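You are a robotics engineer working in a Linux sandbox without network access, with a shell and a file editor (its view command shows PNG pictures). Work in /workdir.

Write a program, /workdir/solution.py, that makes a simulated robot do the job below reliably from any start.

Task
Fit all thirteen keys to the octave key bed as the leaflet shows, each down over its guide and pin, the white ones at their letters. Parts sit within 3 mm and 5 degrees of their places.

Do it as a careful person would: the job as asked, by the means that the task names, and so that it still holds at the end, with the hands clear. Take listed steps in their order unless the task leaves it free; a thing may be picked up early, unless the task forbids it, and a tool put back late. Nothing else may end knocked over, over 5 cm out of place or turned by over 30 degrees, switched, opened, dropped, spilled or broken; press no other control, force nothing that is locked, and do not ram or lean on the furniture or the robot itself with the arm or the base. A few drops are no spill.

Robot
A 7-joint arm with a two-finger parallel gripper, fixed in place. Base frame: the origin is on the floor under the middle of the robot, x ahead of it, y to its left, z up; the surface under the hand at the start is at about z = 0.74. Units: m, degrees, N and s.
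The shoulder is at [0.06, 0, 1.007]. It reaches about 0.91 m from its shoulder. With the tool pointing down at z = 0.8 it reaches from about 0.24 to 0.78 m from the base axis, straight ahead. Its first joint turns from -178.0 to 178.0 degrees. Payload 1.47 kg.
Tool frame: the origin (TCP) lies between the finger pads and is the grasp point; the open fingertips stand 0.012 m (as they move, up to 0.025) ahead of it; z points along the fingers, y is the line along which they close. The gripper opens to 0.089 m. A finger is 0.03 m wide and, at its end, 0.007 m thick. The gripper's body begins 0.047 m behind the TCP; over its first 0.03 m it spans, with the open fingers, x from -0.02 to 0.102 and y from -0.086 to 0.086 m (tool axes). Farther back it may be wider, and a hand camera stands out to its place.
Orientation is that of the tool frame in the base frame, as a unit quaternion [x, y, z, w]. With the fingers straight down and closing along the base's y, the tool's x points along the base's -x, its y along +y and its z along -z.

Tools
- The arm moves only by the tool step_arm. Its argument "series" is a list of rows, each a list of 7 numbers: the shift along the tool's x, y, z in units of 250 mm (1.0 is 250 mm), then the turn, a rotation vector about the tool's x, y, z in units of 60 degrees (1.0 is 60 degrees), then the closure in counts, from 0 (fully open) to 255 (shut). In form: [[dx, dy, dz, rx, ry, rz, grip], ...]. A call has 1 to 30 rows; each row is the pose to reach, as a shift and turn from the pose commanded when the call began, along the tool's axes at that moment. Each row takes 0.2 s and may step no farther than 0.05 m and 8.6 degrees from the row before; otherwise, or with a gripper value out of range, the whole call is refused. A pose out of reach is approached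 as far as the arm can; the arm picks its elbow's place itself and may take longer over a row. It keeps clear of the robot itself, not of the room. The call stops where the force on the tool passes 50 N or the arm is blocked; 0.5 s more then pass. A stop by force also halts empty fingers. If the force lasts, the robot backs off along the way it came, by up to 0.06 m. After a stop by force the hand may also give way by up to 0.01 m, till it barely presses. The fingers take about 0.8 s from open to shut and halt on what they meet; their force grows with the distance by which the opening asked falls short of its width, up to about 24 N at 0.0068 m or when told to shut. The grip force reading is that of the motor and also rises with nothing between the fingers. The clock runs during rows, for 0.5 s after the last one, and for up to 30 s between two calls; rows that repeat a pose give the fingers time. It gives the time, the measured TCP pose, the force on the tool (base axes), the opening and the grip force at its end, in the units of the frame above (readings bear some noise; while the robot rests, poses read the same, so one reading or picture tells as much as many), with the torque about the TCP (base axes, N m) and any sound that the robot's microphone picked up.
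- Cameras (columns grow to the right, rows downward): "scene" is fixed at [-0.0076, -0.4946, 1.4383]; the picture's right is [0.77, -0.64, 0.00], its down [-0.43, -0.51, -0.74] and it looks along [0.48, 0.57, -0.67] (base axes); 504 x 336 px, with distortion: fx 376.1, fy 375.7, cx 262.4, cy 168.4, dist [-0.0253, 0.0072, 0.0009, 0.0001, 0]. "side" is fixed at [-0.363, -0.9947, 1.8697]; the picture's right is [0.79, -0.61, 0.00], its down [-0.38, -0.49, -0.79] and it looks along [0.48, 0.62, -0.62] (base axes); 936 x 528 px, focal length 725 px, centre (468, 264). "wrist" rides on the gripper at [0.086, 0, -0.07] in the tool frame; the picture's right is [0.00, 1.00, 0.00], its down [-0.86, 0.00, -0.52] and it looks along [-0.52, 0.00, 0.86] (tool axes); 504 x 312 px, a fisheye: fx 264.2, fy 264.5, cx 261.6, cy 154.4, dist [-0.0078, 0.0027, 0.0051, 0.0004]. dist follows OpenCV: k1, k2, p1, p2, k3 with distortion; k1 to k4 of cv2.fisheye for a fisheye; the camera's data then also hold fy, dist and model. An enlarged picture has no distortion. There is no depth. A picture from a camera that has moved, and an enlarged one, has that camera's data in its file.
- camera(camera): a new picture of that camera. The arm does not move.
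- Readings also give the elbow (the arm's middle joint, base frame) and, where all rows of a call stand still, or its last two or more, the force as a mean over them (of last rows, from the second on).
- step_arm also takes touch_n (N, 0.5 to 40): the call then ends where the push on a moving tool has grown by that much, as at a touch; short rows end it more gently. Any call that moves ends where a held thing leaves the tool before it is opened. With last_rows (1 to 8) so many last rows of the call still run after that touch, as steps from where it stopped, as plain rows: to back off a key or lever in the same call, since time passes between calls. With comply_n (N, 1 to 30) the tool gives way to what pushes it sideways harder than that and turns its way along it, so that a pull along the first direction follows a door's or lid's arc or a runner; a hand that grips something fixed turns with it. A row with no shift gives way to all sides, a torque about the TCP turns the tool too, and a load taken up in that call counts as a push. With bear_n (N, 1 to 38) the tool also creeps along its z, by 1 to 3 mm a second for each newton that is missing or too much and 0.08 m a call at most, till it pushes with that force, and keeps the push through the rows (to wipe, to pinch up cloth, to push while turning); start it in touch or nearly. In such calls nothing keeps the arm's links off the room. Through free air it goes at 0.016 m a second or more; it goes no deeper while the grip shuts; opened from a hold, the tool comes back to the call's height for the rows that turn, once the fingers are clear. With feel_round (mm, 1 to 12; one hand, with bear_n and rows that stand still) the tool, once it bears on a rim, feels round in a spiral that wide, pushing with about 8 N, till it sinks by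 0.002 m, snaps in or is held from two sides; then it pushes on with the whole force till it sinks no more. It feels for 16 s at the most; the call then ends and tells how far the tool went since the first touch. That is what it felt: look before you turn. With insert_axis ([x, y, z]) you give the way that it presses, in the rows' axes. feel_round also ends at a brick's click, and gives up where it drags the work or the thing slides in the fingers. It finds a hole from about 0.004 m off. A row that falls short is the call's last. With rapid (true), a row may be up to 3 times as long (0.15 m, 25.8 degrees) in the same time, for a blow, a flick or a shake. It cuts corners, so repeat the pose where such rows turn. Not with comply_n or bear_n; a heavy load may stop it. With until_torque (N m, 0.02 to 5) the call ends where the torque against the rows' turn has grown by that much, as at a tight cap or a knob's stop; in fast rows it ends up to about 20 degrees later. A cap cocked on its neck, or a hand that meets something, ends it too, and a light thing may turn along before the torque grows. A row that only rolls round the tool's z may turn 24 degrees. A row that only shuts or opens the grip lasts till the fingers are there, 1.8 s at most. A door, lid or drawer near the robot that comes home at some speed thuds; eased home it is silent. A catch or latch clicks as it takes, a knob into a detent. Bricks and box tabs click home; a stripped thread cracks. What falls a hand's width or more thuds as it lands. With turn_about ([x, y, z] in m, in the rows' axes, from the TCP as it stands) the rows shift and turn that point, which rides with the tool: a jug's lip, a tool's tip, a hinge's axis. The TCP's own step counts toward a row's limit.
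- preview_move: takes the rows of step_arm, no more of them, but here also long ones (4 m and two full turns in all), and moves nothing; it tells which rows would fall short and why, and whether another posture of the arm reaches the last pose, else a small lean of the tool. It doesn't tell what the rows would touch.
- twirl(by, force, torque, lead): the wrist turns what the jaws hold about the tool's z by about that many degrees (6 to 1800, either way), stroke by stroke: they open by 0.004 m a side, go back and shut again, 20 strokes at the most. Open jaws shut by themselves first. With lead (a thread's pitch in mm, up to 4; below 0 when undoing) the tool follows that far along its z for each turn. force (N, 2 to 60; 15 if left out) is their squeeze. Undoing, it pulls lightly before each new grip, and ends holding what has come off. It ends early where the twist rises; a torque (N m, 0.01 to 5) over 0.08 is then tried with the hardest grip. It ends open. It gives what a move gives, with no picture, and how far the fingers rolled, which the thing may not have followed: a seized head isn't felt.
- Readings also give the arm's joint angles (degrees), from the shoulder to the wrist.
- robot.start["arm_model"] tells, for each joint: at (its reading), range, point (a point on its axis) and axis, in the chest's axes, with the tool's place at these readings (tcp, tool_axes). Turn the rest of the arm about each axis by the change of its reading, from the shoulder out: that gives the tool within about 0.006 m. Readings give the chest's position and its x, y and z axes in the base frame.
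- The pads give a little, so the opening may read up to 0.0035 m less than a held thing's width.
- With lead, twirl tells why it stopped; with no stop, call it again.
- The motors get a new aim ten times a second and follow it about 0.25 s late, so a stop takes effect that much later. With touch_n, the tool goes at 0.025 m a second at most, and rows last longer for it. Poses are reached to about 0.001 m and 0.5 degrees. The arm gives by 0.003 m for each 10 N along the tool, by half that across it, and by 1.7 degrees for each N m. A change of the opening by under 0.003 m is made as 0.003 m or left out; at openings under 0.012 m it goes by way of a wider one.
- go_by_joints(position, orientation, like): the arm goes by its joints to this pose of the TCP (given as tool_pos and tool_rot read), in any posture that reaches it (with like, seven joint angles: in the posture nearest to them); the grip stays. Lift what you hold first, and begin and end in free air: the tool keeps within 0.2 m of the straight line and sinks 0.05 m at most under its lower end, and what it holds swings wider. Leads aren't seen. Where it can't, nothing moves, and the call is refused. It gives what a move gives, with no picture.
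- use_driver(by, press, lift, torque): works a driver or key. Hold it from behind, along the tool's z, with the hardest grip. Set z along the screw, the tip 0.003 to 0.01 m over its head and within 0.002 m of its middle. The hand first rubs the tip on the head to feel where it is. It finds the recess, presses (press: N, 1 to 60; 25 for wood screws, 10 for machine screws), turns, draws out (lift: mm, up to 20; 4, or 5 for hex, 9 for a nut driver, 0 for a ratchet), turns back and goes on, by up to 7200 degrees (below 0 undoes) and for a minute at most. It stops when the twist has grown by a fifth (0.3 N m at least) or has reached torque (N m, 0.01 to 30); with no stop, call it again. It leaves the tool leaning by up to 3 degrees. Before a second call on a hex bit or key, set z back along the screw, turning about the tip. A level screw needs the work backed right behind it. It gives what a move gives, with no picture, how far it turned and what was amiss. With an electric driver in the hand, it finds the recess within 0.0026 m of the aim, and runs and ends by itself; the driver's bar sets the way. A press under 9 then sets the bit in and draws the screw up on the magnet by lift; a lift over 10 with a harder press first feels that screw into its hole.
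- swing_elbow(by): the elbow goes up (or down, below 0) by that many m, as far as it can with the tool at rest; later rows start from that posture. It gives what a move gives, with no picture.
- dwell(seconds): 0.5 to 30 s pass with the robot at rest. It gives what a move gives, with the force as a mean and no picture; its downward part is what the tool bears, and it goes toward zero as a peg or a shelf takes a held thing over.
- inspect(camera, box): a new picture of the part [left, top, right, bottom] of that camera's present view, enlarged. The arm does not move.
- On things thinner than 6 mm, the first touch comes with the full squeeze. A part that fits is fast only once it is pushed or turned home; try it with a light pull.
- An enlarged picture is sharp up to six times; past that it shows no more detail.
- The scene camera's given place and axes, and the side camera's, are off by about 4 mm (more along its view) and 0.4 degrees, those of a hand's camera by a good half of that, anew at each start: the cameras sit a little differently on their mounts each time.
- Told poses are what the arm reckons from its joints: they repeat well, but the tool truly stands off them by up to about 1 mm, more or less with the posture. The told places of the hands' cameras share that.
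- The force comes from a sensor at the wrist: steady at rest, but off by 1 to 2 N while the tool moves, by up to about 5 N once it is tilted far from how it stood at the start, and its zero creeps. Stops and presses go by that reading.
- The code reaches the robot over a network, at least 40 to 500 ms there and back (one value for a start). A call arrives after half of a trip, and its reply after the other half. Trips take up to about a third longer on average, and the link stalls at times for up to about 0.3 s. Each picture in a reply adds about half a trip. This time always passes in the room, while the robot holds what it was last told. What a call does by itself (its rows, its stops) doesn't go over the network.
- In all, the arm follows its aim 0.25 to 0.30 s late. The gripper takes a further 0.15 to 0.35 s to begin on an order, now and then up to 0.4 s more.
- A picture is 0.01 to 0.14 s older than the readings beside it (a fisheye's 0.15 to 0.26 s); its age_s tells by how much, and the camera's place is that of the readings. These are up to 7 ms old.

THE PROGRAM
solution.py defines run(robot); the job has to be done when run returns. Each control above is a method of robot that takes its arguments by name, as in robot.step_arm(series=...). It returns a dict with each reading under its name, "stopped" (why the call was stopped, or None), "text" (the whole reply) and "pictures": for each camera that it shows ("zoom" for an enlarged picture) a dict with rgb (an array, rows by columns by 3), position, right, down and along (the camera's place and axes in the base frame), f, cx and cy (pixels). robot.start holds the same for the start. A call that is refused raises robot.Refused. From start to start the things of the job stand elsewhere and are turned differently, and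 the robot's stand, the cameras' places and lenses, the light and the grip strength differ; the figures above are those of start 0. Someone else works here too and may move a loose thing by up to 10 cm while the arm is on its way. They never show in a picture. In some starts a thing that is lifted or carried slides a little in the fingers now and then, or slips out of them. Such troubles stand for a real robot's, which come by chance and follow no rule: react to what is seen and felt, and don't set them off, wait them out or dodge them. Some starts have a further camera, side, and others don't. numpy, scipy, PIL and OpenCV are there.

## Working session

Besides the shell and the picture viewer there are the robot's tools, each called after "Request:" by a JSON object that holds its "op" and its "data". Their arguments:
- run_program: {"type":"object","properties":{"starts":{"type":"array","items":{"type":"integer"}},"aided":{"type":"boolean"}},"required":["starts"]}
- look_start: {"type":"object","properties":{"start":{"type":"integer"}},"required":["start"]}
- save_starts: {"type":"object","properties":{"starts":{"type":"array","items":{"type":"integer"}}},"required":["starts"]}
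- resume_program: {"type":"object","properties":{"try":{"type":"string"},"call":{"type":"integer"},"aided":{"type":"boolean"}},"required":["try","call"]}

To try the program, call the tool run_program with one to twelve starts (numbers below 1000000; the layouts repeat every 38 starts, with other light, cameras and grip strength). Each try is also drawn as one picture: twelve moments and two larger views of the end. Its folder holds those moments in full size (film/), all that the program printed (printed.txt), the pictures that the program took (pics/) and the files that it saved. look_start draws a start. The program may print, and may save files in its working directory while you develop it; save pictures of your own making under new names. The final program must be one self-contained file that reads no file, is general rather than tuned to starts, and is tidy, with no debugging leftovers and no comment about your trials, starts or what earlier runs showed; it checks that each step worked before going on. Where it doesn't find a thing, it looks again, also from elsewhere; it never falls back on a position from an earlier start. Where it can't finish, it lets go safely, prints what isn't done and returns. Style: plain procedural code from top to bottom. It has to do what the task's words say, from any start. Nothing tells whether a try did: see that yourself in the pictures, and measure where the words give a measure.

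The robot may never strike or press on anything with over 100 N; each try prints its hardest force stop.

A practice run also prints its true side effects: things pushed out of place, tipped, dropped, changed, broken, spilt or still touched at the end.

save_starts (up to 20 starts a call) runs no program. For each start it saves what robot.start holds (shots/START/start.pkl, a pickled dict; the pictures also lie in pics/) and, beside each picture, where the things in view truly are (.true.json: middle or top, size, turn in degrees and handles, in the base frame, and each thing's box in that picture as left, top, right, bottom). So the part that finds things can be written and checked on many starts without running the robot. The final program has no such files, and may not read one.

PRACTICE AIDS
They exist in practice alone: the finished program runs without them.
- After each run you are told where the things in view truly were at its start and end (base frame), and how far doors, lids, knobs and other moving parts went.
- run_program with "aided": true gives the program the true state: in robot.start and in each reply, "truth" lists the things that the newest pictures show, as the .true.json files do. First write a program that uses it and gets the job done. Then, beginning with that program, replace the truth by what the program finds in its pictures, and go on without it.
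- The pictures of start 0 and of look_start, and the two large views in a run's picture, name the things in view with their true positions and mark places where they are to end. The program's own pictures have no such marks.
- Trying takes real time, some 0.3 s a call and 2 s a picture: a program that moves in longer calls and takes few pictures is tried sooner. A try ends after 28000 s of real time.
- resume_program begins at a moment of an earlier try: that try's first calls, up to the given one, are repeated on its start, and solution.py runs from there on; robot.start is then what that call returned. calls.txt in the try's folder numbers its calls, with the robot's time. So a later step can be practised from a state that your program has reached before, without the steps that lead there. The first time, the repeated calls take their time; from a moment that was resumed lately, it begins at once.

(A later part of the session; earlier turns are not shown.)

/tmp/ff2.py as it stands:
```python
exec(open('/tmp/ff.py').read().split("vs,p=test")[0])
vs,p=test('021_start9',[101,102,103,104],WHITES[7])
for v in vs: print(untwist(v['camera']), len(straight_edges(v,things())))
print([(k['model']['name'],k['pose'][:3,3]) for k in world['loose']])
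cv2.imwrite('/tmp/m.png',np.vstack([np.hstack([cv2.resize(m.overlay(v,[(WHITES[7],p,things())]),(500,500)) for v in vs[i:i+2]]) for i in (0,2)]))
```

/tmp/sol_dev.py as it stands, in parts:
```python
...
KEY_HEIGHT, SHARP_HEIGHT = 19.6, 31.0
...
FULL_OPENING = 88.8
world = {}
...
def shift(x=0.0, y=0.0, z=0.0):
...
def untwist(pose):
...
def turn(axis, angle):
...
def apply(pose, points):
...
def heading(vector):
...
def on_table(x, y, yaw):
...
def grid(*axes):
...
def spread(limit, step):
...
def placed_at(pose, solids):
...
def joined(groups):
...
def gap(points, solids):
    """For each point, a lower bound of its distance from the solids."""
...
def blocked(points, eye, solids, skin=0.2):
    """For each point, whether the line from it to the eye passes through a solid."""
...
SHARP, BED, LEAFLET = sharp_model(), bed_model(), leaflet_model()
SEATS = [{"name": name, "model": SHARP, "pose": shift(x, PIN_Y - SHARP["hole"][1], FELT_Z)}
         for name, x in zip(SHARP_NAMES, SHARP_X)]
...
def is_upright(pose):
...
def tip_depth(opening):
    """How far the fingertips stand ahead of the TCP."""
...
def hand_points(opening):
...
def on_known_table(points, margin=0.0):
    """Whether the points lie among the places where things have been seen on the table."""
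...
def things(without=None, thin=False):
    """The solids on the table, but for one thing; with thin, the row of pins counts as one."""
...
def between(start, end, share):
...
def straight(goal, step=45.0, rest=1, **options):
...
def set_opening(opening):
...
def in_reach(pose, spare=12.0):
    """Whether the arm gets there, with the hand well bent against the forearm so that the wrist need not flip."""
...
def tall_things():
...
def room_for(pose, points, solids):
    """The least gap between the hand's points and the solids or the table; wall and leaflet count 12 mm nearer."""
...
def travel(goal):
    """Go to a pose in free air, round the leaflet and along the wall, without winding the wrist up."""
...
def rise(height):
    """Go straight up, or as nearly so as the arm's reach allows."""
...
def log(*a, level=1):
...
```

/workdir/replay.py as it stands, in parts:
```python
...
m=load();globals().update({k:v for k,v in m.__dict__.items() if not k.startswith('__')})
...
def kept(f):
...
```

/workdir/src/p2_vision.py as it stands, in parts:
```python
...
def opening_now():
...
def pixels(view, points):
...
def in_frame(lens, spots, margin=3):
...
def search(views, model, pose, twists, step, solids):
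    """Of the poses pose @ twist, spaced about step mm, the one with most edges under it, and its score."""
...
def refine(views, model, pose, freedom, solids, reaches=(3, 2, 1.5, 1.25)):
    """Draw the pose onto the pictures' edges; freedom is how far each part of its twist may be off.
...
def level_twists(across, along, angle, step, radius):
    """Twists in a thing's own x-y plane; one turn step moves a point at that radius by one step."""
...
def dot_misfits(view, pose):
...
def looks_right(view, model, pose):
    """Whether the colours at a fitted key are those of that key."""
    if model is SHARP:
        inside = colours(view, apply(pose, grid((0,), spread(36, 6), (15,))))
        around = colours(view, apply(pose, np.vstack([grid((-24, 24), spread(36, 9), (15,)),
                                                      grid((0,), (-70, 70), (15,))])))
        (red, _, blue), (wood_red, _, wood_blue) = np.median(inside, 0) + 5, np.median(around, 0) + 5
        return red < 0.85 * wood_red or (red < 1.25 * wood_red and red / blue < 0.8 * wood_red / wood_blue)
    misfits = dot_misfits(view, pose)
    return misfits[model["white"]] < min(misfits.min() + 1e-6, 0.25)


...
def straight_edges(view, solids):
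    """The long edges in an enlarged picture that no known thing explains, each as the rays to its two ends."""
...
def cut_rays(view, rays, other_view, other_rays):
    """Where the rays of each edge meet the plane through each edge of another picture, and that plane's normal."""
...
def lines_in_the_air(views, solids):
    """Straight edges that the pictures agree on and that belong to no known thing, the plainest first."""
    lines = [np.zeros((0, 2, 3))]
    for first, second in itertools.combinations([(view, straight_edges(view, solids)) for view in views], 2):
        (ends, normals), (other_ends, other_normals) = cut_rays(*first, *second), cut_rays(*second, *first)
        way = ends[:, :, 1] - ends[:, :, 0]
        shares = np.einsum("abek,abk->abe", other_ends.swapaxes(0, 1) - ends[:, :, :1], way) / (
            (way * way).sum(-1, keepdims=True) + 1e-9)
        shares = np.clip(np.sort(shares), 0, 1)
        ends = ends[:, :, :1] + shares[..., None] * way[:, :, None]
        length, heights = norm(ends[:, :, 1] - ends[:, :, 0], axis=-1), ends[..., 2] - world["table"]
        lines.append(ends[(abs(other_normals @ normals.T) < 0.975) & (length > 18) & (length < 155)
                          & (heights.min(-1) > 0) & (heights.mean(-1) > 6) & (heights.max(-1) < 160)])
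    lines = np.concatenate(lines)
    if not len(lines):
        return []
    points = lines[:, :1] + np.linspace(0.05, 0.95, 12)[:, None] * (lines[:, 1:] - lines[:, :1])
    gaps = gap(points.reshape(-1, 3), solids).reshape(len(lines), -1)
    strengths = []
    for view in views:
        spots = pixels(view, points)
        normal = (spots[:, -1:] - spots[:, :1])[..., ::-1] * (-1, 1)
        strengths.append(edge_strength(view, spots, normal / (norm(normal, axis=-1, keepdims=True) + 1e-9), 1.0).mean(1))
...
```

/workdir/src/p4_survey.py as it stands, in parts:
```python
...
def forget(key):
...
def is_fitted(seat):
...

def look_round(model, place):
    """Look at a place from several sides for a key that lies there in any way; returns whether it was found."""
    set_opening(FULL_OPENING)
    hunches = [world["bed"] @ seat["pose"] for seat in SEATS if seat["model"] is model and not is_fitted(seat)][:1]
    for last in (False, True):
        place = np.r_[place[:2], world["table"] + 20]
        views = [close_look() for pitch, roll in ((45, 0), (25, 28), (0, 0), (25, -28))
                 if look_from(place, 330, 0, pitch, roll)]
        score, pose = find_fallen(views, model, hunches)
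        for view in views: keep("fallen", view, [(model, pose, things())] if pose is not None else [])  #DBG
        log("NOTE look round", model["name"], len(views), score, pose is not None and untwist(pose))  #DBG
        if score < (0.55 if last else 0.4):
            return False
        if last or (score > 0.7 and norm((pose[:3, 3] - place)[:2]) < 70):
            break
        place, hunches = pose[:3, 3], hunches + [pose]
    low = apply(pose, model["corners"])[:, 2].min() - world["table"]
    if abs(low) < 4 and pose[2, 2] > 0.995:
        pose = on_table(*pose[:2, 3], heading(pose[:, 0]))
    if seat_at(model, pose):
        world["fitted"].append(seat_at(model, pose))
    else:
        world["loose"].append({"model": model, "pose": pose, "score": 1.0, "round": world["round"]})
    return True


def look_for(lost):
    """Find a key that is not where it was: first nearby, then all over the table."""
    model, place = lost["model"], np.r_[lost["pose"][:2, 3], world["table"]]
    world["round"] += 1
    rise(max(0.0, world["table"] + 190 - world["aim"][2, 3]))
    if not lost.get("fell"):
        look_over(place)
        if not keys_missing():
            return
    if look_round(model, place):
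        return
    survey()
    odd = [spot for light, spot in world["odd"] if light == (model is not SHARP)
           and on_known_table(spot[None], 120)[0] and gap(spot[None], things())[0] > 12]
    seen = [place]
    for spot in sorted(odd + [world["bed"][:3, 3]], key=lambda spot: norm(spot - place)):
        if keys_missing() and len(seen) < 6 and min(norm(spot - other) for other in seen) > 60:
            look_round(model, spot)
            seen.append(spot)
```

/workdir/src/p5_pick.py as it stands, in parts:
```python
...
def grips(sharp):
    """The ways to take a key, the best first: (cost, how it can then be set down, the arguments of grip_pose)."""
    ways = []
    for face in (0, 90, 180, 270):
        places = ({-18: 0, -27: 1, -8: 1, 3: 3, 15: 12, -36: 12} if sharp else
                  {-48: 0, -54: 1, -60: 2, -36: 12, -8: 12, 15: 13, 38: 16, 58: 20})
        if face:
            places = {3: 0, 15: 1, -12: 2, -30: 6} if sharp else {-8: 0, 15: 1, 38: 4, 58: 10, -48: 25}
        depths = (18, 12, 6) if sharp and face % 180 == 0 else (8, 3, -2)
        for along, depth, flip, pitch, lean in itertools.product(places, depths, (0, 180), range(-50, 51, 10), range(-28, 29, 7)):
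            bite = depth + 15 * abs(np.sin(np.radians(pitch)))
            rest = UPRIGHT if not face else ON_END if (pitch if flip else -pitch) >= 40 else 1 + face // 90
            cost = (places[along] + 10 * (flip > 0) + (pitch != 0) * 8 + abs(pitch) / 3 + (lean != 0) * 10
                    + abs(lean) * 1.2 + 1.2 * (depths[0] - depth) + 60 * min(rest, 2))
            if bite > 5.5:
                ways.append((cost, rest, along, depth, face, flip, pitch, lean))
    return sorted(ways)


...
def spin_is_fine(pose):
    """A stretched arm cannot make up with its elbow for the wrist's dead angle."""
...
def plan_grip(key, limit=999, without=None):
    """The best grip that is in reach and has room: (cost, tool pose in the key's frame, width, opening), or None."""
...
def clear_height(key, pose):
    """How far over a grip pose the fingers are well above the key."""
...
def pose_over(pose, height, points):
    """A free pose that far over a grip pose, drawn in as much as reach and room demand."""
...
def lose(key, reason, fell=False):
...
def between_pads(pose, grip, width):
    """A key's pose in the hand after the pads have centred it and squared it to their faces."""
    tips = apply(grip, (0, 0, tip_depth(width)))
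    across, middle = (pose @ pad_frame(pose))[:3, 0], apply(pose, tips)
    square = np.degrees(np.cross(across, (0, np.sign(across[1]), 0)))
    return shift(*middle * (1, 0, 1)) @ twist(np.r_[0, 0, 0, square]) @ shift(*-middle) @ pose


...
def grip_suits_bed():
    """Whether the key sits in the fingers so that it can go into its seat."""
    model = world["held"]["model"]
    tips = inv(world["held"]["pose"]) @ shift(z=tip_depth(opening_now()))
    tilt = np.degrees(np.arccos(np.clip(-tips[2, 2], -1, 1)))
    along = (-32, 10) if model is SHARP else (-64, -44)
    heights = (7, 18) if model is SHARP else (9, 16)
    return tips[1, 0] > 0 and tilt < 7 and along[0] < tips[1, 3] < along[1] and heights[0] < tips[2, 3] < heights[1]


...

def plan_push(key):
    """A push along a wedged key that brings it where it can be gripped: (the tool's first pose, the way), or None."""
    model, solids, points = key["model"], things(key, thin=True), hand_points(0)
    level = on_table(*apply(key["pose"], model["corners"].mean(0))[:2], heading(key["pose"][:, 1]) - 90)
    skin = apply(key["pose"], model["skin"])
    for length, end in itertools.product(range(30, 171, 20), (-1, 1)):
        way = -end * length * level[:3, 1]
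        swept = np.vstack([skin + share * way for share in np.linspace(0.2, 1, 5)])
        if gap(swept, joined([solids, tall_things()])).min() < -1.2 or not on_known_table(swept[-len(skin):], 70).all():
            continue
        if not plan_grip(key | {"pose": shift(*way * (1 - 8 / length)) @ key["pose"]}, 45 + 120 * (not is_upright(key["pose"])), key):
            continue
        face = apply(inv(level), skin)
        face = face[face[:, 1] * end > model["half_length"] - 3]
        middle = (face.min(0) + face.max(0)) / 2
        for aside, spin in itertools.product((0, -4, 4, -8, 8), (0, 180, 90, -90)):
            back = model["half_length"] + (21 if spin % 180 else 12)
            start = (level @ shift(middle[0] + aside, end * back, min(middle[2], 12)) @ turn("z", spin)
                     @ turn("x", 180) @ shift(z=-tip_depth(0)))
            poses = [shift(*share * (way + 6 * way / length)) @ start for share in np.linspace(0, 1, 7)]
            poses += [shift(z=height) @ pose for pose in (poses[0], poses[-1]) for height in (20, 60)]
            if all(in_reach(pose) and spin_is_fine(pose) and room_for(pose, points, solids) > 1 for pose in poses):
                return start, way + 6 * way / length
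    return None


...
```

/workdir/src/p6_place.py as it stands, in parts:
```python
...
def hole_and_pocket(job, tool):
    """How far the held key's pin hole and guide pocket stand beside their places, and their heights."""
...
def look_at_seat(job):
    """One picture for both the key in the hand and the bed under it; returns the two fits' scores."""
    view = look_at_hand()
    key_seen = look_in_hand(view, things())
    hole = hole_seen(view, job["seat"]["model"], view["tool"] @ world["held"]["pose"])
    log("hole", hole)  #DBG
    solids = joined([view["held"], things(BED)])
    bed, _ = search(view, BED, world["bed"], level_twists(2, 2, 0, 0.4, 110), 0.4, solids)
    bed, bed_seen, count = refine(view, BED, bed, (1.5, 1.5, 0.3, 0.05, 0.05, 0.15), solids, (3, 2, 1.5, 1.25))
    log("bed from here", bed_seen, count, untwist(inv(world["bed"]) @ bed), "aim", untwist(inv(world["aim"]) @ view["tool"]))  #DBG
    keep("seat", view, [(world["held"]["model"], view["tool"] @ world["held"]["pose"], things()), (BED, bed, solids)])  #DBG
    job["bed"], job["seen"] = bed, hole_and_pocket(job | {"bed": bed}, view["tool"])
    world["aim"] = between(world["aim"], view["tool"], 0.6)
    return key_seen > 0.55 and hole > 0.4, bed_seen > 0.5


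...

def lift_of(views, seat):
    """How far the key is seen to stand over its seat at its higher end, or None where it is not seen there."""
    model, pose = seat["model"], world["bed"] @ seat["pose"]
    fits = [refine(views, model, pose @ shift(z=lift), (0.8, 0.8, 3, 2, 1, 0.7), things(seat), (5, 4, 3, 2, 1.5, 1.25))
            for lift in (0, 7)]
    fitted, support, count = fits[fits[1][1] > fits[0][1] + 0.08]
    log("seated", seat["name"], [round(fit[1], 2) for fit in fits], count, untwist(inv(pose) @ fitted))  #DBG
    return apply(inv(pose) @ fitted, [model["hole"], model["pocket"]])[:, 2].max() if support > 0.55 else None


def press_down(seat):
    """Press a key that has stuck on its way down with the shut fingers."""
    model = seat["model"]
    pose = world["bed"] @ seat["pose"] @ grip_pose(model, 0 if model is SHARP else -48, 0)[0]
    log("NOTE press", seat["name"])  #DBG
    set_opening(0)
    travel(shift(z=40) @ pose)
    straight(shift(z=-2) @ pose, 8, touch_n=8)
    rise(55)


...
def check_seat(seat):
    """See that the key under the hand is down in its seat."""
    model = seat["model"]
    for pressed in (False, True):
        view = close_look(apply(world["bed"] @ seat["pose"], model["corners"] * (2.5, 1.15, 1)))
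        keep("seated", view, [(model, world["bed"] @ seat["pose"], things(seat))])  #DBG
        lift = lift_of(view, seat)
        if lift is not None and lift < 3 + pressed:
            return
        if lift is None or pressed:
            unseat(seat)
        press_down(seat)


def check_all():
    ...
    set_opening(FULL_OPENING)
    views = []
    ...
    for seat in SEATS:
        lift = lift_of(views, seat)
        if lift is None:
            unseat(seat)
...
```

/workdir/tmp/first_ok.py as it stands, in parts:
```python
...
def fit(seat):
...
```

```bash
cd /workdir && python3 - <<'EOF'
def sub(f, a, b, n=1):
    s=open(f).read(); assert s.count(a)>=1, (f,a); open(f,'w').write(s.replace(a,b) if n==0 else s.replace(a,b,n))
P='src/p5_pick.py'
sub(P,'''        depths = (18, 12, 6) if sharp and face % 180 == 0 else (8, 3, -2)
        for along, depth, flip, pitch, lean in itertools.product(places, depths, (0, 180), range(-50, 51, 10), range(-28, 29, 7)):
            bite = depth + 15 * abs(np.sin(np.radians(pitch)))
''','''        depths, leans = ((18, 12, 6), spread(21, 7)) if sharp and face % 180 == 0 else ((8, 3, -2), spread(14, 7))
        for along, depth, flip, pitch, lean in itertools.product(places, depths, (0, 180), spread(50, 10), leans):
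            bite = depth + 15 * abs(np.sin(np.radians(pitch))) - abs(lean) / 5
''')
sub(P,'if bite > 5.5:','if bite > 5:')
sub(P,'''    """A key's pose in the hand after the pads have centred it and squared it to their faces."""
''','''    """A key's pose in the hand after the pads have centred it and, as the opening tells, squared it to their faces."""
''')
sub(P,'''    square = np.degrees(np.cross(across, (0, np.sign(across[1]), 0)))
''','''    square = np.degrees(np.cross(across, (0, np.sign(across[1]), 0))) * (opening_now() < width + 0.7)
''')
sub(P,'''    return tips[1, 0] > 0 and tilt < 7 and along[0] < tips[1, 3] < along[1] and heights[0] < tips[2, 3] < heights[1]
''','''    return (tips[1, 0] > 0 and tilt < 7 and opening_now() < 2 * model["corners"][:, 0].max() + 0.8
            and along[0] < tips[1, 3] < along[1] and heights[0] < tips[2, 3] < heights[1])
''')
s=open(P).read()
i=s.index('def plan_push(key):')
s=s[:i]+'''def pushing_poses(key, frame, sideways):
    """Tool poses 6 mm behind a key, to push it along the frame's y: with the fingers apart if sideways, else shut."""
    points = hand_points(44 * sideways)
    solids = placed_at(key["pose"], key["model"]["solids"])
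    skin = apply(inv(frame) @ key["pose"], key["model"]["skin"])
    rear = skin[skin[:, 1] < skin[:, 1].min() + (12 if sideways else 3)]
    middle = (rear.min(0) + rear.max(0)) / 2
    turns = [(spin, pitch) for pitch in (0, 15, -15, 30, -30, 45, -45) for spin in (90, -90)]
    for (spin, pitch), aside in itertools.product(turns if sideways else [(0, 0), (180, 0)] + turns,
                                                  (0, -20, 20) if sideways else (0, -4, 4, -8, 8)):
        pose = turn("z", spin) @ turn("x", 180) @ turn("y", pitch) @ shift(z=-tip_depth(44 * sideways))
        pose = frame @ shift(middle[0] + aside, -130, rear[:, 2].min() + 5 - apply(pose, points)[:, 2].min()) @ pose
        for _ in range(12):
            pose = shift(*frame[:3, 1] * gap(apply(pose, points), solids).min()) @ pose
        if gap(apply(pose, points[points[:, 2] > 5]), solids).min() < 1:
            yield shift(*-6 * frame[:3, 1]) @ pose


def plan_push(key):
    """A push that brings a wedged or far key where it can be gripped: (first tool pose, way, opening), or None."""
    model, solids = key["model"], things(key, thin=True)
    level = on_table(*apply(key["pose"], model["corners"].mean(0))[:2], heading(key["pose"][:, 1]) - 90)
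    skin, limit = apply(key["pose"], model["skin"]), 25 if is_upright(key["pose"]) else 150
    for side, length in itertools.product((0, 180, 90, 270), range(30, 171, 20)):
        frame, sideways = level @ turn("z", side), side % 180 > 0
        way, points = length * frame[:3, 1], hand_points(44 * sideways)
        swept = np.vstack([skin + share * way for share in np.linspace(0.2, 1, 5)])
        if (gap(swept, joined([solids, tall_things()])).min() < -1.2 or not on_known_table(skin + way, 70).all()
                or not plan_grip(key | {"pose": shift(*way - 12 * frame[:3, 1]) @ key["pose"]}, limit, key)):
            continue
        for start in pushing_poses(key, frame, sideways):
            poses = [shift(*share * way) @ start for share in np.linspace(0, 1, 7)]
            poses += [shift(z=height) @ pose for pose in (poses[0], poses[-1]) for height in (20, 50)]
            if all(in_reach(pose) and spin_is_fine(pose) and room_for(pose, points, solids) > 1 for pose in poses):
                return start, way, 44 * sideways
    return None


def push_free(key):
    """Push a key that cannot be gripped where it lies to a better place."""
    plan = plan_push(key)
    if not plan:
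        lose(key, "no way to grip the key", True)
    start, way, opening = plan
    log("NOTE push", untwist(start), way, opening)  #DBG
    set_opening(opening)
    travel(pose_over(start, clear_height(key, start), hand_points(opening)))
    if straight(shift(z=clear_height(key, start) - 8) @ start, rest=0) and straight(start, 14, touch_n=3):
        straight(shift(*way) @ start, 14, touch_n=6)
        straight(shift(*-4 * way / norm(way)) @ world["aim"])
    rise(70)
    forget(key)
    world["lost"] = key | {"pose": shift(*way) @ key["pose"], "fell": not is_upright(key["pose"])}
'''
open(P,'w').write(s)

V='src/p2_vision.py'
sub(V,'''    misfits = dot_misfits(view, pose)
    return misfits[model["white"]] < min(misfits.min() + 1e-6, 0.25)
''','''    misfits, head = dot_misfits(view, pose), apply(pose, grid((-6, 6), (-68, -56), (KEY_HEIGHT,)))
    hidden = blocked(head, view["camera"][:3, 3], view["hand"]) | ~in_frame(view["lens"], pixels(view, head))
    return hidden.any() or misfits[model["white"]] < min(misfits.min() + 1e-6, 0.25)
''')
s=open(V).read()
i=s.index('    lines = [np.zeros((0, 2, 3))]');j=s.index('    if not len(lines):')
s=s[:i]+'''    edges = [(view, straight_edges(view, solids)) for view in views]
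    lines = [view["camera"][:3, 3] + rays * (world["table"] + height - view["camera"][2, 3]) / rays[..., 2:]
             for view, rays in edges for height in (12, 20, 31)]
    for first, second in itertools.combinations(edges, 2):
        (ends, normals), (other_ends, other_normals) = cut_rays(*first, *second), cut_rays(*second, *first)
        way = ends[:, :, 1] - ends[:, :, 0]
        shares = np.einsum("abek,abk->abe", other_ends.swapaxes(0, 1) - ends[:, :, :1], way) / (
            (way * way).sum(-1, keepdims=True) + 1e-9)
        ends = ends[:, :, :1] + np.clip(np.sort(shares), 0, 1)[..., None] * way[:, :, None]
        lines.append(ends[abs(other_normals @ normals.T) < 0.975])
    lines = np.concatenate([np.zeros((0, 2, 3))] + lines)
    lengths, heights = norm(lines[:, 1] - lines[:, 0], axis=1), lines[..., 2] - world["table"]
    lines = lines[(lengths > 18) & (lengths < 155) & (heights.min(1) > 0) & (heights.mean(1) > 6) & (heights.max(1) < 160)]
'''+s[j:]
open(V,'w').write(s)

S='src/p4_survey.py'
sub(S,'''def look_round(model, place):
    """Look at a place from several sides for a key that lies there in any way; returns whether it was found."""
    set_opening(FULL_OPENING)
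    hunches = [world["bed"] @ seat["pose"] for seat in SEATS if seat["model"] is model and not is_fitted(seat)][:1]
''','''def look_round(lost, place):
    """Look at a place from several sides for a key that lies there in any way; returns whether it was found."""
    set_opening(FULL_OPENING)
    model = lost["model"]
    hunches = [world["bed"] @ seat["pose"] for seat in SEATS if seat["model"] is model and not is_fitted(seat)][:1]
    hunches.append(lost["pose"])
''')
sub(S,'if look_round(model, place):','if look_round(lost, place):')
sub(S,'            look_round(model, spot)','            look_round(lost, spot)')

L='src/p6_place.py'
sub(L,'''    bed, _ = search(view, BED, world["bed"], level_twists(2, 2, 0, 0.4, 110), 0.4, solids)
''','''    bed, _ = search(view, BED, job["bed"], level_twists(2, 2, 0, 0.4, 110), 0.4, solids)
''')
sub(L,'''    job["bed"], job["seen"] = bed, hole_and_pocket(job | {"bed": bed}, view["tool"])
    world["aim"] = between(world["aim"], view["tool"], 0.6)
    return key_seen > 0.55 and hole > 0.4, bed_seen > 0.5
''','''    if count > 45 and bed_seen > 0.5:
        job["bed"] = bed
    job["seen"] = hole_and_pocket(job, view["tool"])
    world["aim"] = between(world["aim"], view["tool"], 0.6)
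    return key_seen > 0.55 and hole > 0.4, bed_seen > 0.5 or count <= 45
''')
s=open(L).read()
i=s.index('def lift_of(views, seat):');j=s.index('def press_down(seat):')
s=s[:i]+'''def lift_of(views, seat, pitch):
    """How far the key is seen to stand over its seat at its higher end, or None where it is not seen there."""
    model, pose = seat["model"], world["bed"] @ seat["pose"]
    fits = [refine(views, model, pose @ shift(z=lift), (0.8, 0.8, 3, pitch, 1, 0.7), things(seat), (5, 4, 3, 2, 1.5, 1.25))
            for lift in (0, 7)]
    fitted, support, count = fits[fits[1][1] > fits[0][1] + 0.08]
    log("seated", seat["name"], [round(fit[1], 2) for fit in fits], count, untwist(inv(pose) @ fitted))  #DBG
    return apply(inv(pose) @ fitted, [model["hole"], model["pocket"]])[:, 2].max() if support > 0.55 else None


'''+s[j:]
open(L,'w').write(s)
sub(L,'lift = lift_of(view, seat)','lift = lift_of(view, seat, 0.05)')
sub(L,'lift = lift_of(views, seat)','lift = lift_of(views, seat, 2)')
EOF
python3 - < /tmp/ff2.py | grep -v ^line;  python3 - < /tmp/ff.py | grep -v ^line
cat > /tmp/s.py <<'EOF'
from replay import *
_LOG=m._LOG;_LOG['level']=0
R={}
for f in sorted(glob.glob('runs/021_*/dbg/*_seated.pkl')):
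    v,items=kept(f);model,pose,_=items[0]
    seat=[s for s in SEATS if np.allclose(world['bed']@s['pose'],pose)][0]
    l=lift_of(v,seat,0.05)
    R.setdefault('sharp' if model is SHARP else seat['name'],[]).append(-99 if l is None else round(l,1))
for k,v in R.items(): print(k,sorted(v))
EOF
python3 - < /tmp/s.py
```

```text
fallen 32 [0.98, 0.98, 0.98, 0.98, 0.97, 0.81, 0.81, 0.81, 0.8, 0.8, 0.8, 0.78] turned [0.97, 0.6, 0.8, 0.73, 0.81, 0.72, 0.78, 0.65]
021_start9 [101, 102, 103, 104] 0.98 [209.58 829.58 739.26   0.36   0.52 -78.79] [209.61 829.48 749.06] 6.8
[ 326.38  745.16 1061.61 -165.26  -26.15   25.35] 51
[ 326.69  724.03 1055.1  -160.96   56.49   43.42] 67
[ 287.32  780.43 1081.89 -177.71   15.31   23.12] 56
[ 111.72  706.12 1054.26 -154.18  -68.8   -42.11] 74
[]
fallen 28 [0.87, 0.86, 0.86, 0.86, 0.86, 0.86, 0.85, 0.54, 0.54, 0.54, 0.5, 0.5] turned [0.86, 0.41, 0.31, 0.45, 0.34, 0.43, 0.5, 0.37]
018_start4 [12, 13, 14, 15] 0.87 [425.13 265.01 815.35  21.98 108.68 104.32] [430.22 273.39 815.35] 5.7
fallen 29 [0.84, 0.84, 0.83, 0.61, 0.6, 0.54, 0.52, 0.52, 0.51, 0.49, 0.47, 0.45] turned [0.83, 0.47, 0.25, 0.52, 0.31, 0.45, 0.38, 0.4]
018_start4 [16, 17, 18, 19] 0.84 [424.91 265.27 815.55  21.78 108.98 104.5 ] [429.95 273.68 815.54] 5.4
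fallen 32 [0.81, 0.81, 0.81, 0.81, 0.81, 0.81, 0.81, 0.81, 0.8, 0.8, 0.72, 0.72] turned [0.81, 0.0, 0.58, 0.0, 0.0, 0.0, 0.0, 0.0]
018_start4 [1, 2, 3, 4] 0.81 [509.68 281.81 748.58 -52.95 -77.71 -45.57] [505.33 290.59 748.46] 4.3
sharp [-1.3, -1.2, -1.2, -1.1, -1.1, -1.1, -1.0, -1.0, -1.0, -1.0, -1.0, -1.0, -1.0, -0.9, -0.9, -0.9, -0.9, -0.9, -0.8, -0.8, -0.8, -0.8, -0.8, -0.8, -0.8, -0.8, -0.8, -0.8, -0.8, -0.7, -0.7, -0.7, -0.6, -0.6, -0.6, -0.5, -0.5, -0.4, -0.3, -0.2]
low C [0.1, 0.4, 0.5, 0.7, 0.7, 0.9, 0.9, 1.1]
D [0.3, 0.4, 0.4, 0.4, 0.5, 0.6, 0.7, 1.0]
E [-0.2, -0.0, 0.1, 0.2, 0.2, 0.3, 0.5, 0.7]
F [-0.1, 0.1, 0.1, 0.4, 0.4, 0.4, 0.4, 0.7]
G [0.4, 0.5, 0.6, 0.7, 0.7, 0.8, 0.9, 1.1, 1.3]
A [0.2, 0.3, 0.5, 0.6, 0.9, 1.1, 1.1, 1.4]
B [-0.2, 0.0, 0.1, 0.2, 0.4, 0.4, 0.6, 0.7]
high C [-0.3, 0.1, 0.5, 0.5, 0.5, 4.2, 4.4, 4.4, 4.5, 5.2]
```

```bash
cd /workdir && wc -l src/*.py && cat build.py && ls
```

```text
    43 src/dbg.py
    65 src/explib.py
    62 src/fitlib.py
   326 src/p1_models.py
   546 src/p2_vision.py
   270 src/p3_arm.py
   199 src/p4_survey.py
   332 src/p5_pick.py
   216 src/p6_place.py
    81 src/p7_run.py
  2140 total
import sys,glob,re
def build(dev=True,parts=None):
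    t=''.join(open(f).read() for f in sorted(glob.glob('/workdir/src/p[0-9]_*.py')) if parts is None or int(f.split('/')[-1][1]) in parts)
    if dev: return t+'\n\n'+open('/workdir/src/dbg.py').read()
    return ''.join(l for l in t.splitlines(True) if not l.rstrip().endswith('#DBG')).rstrip()+'\n'
def load(parts=None):
    import types
    m=types.ModuleType('sol');src=build(True,parts);open('/tmp/sol_dev.py','w').write(src);exec(compile(src,'/tmp/sol_dev.py','exec'),m.__dict__);m._LOG['echo']=True;return m
if __name__=='__main__':
    t=build(len(sys.argv)<2);compile(t,'solution.py','exec');open('/workdir/solution.py','w').write(t);print(len(t.splitlines()),'lines')
build.py
exp.py
kp.sh
lg.sh
mont.py
pics
replay.py
runs
shots
sm.sh
solution.py
src
start0
tmp
truths.py
```

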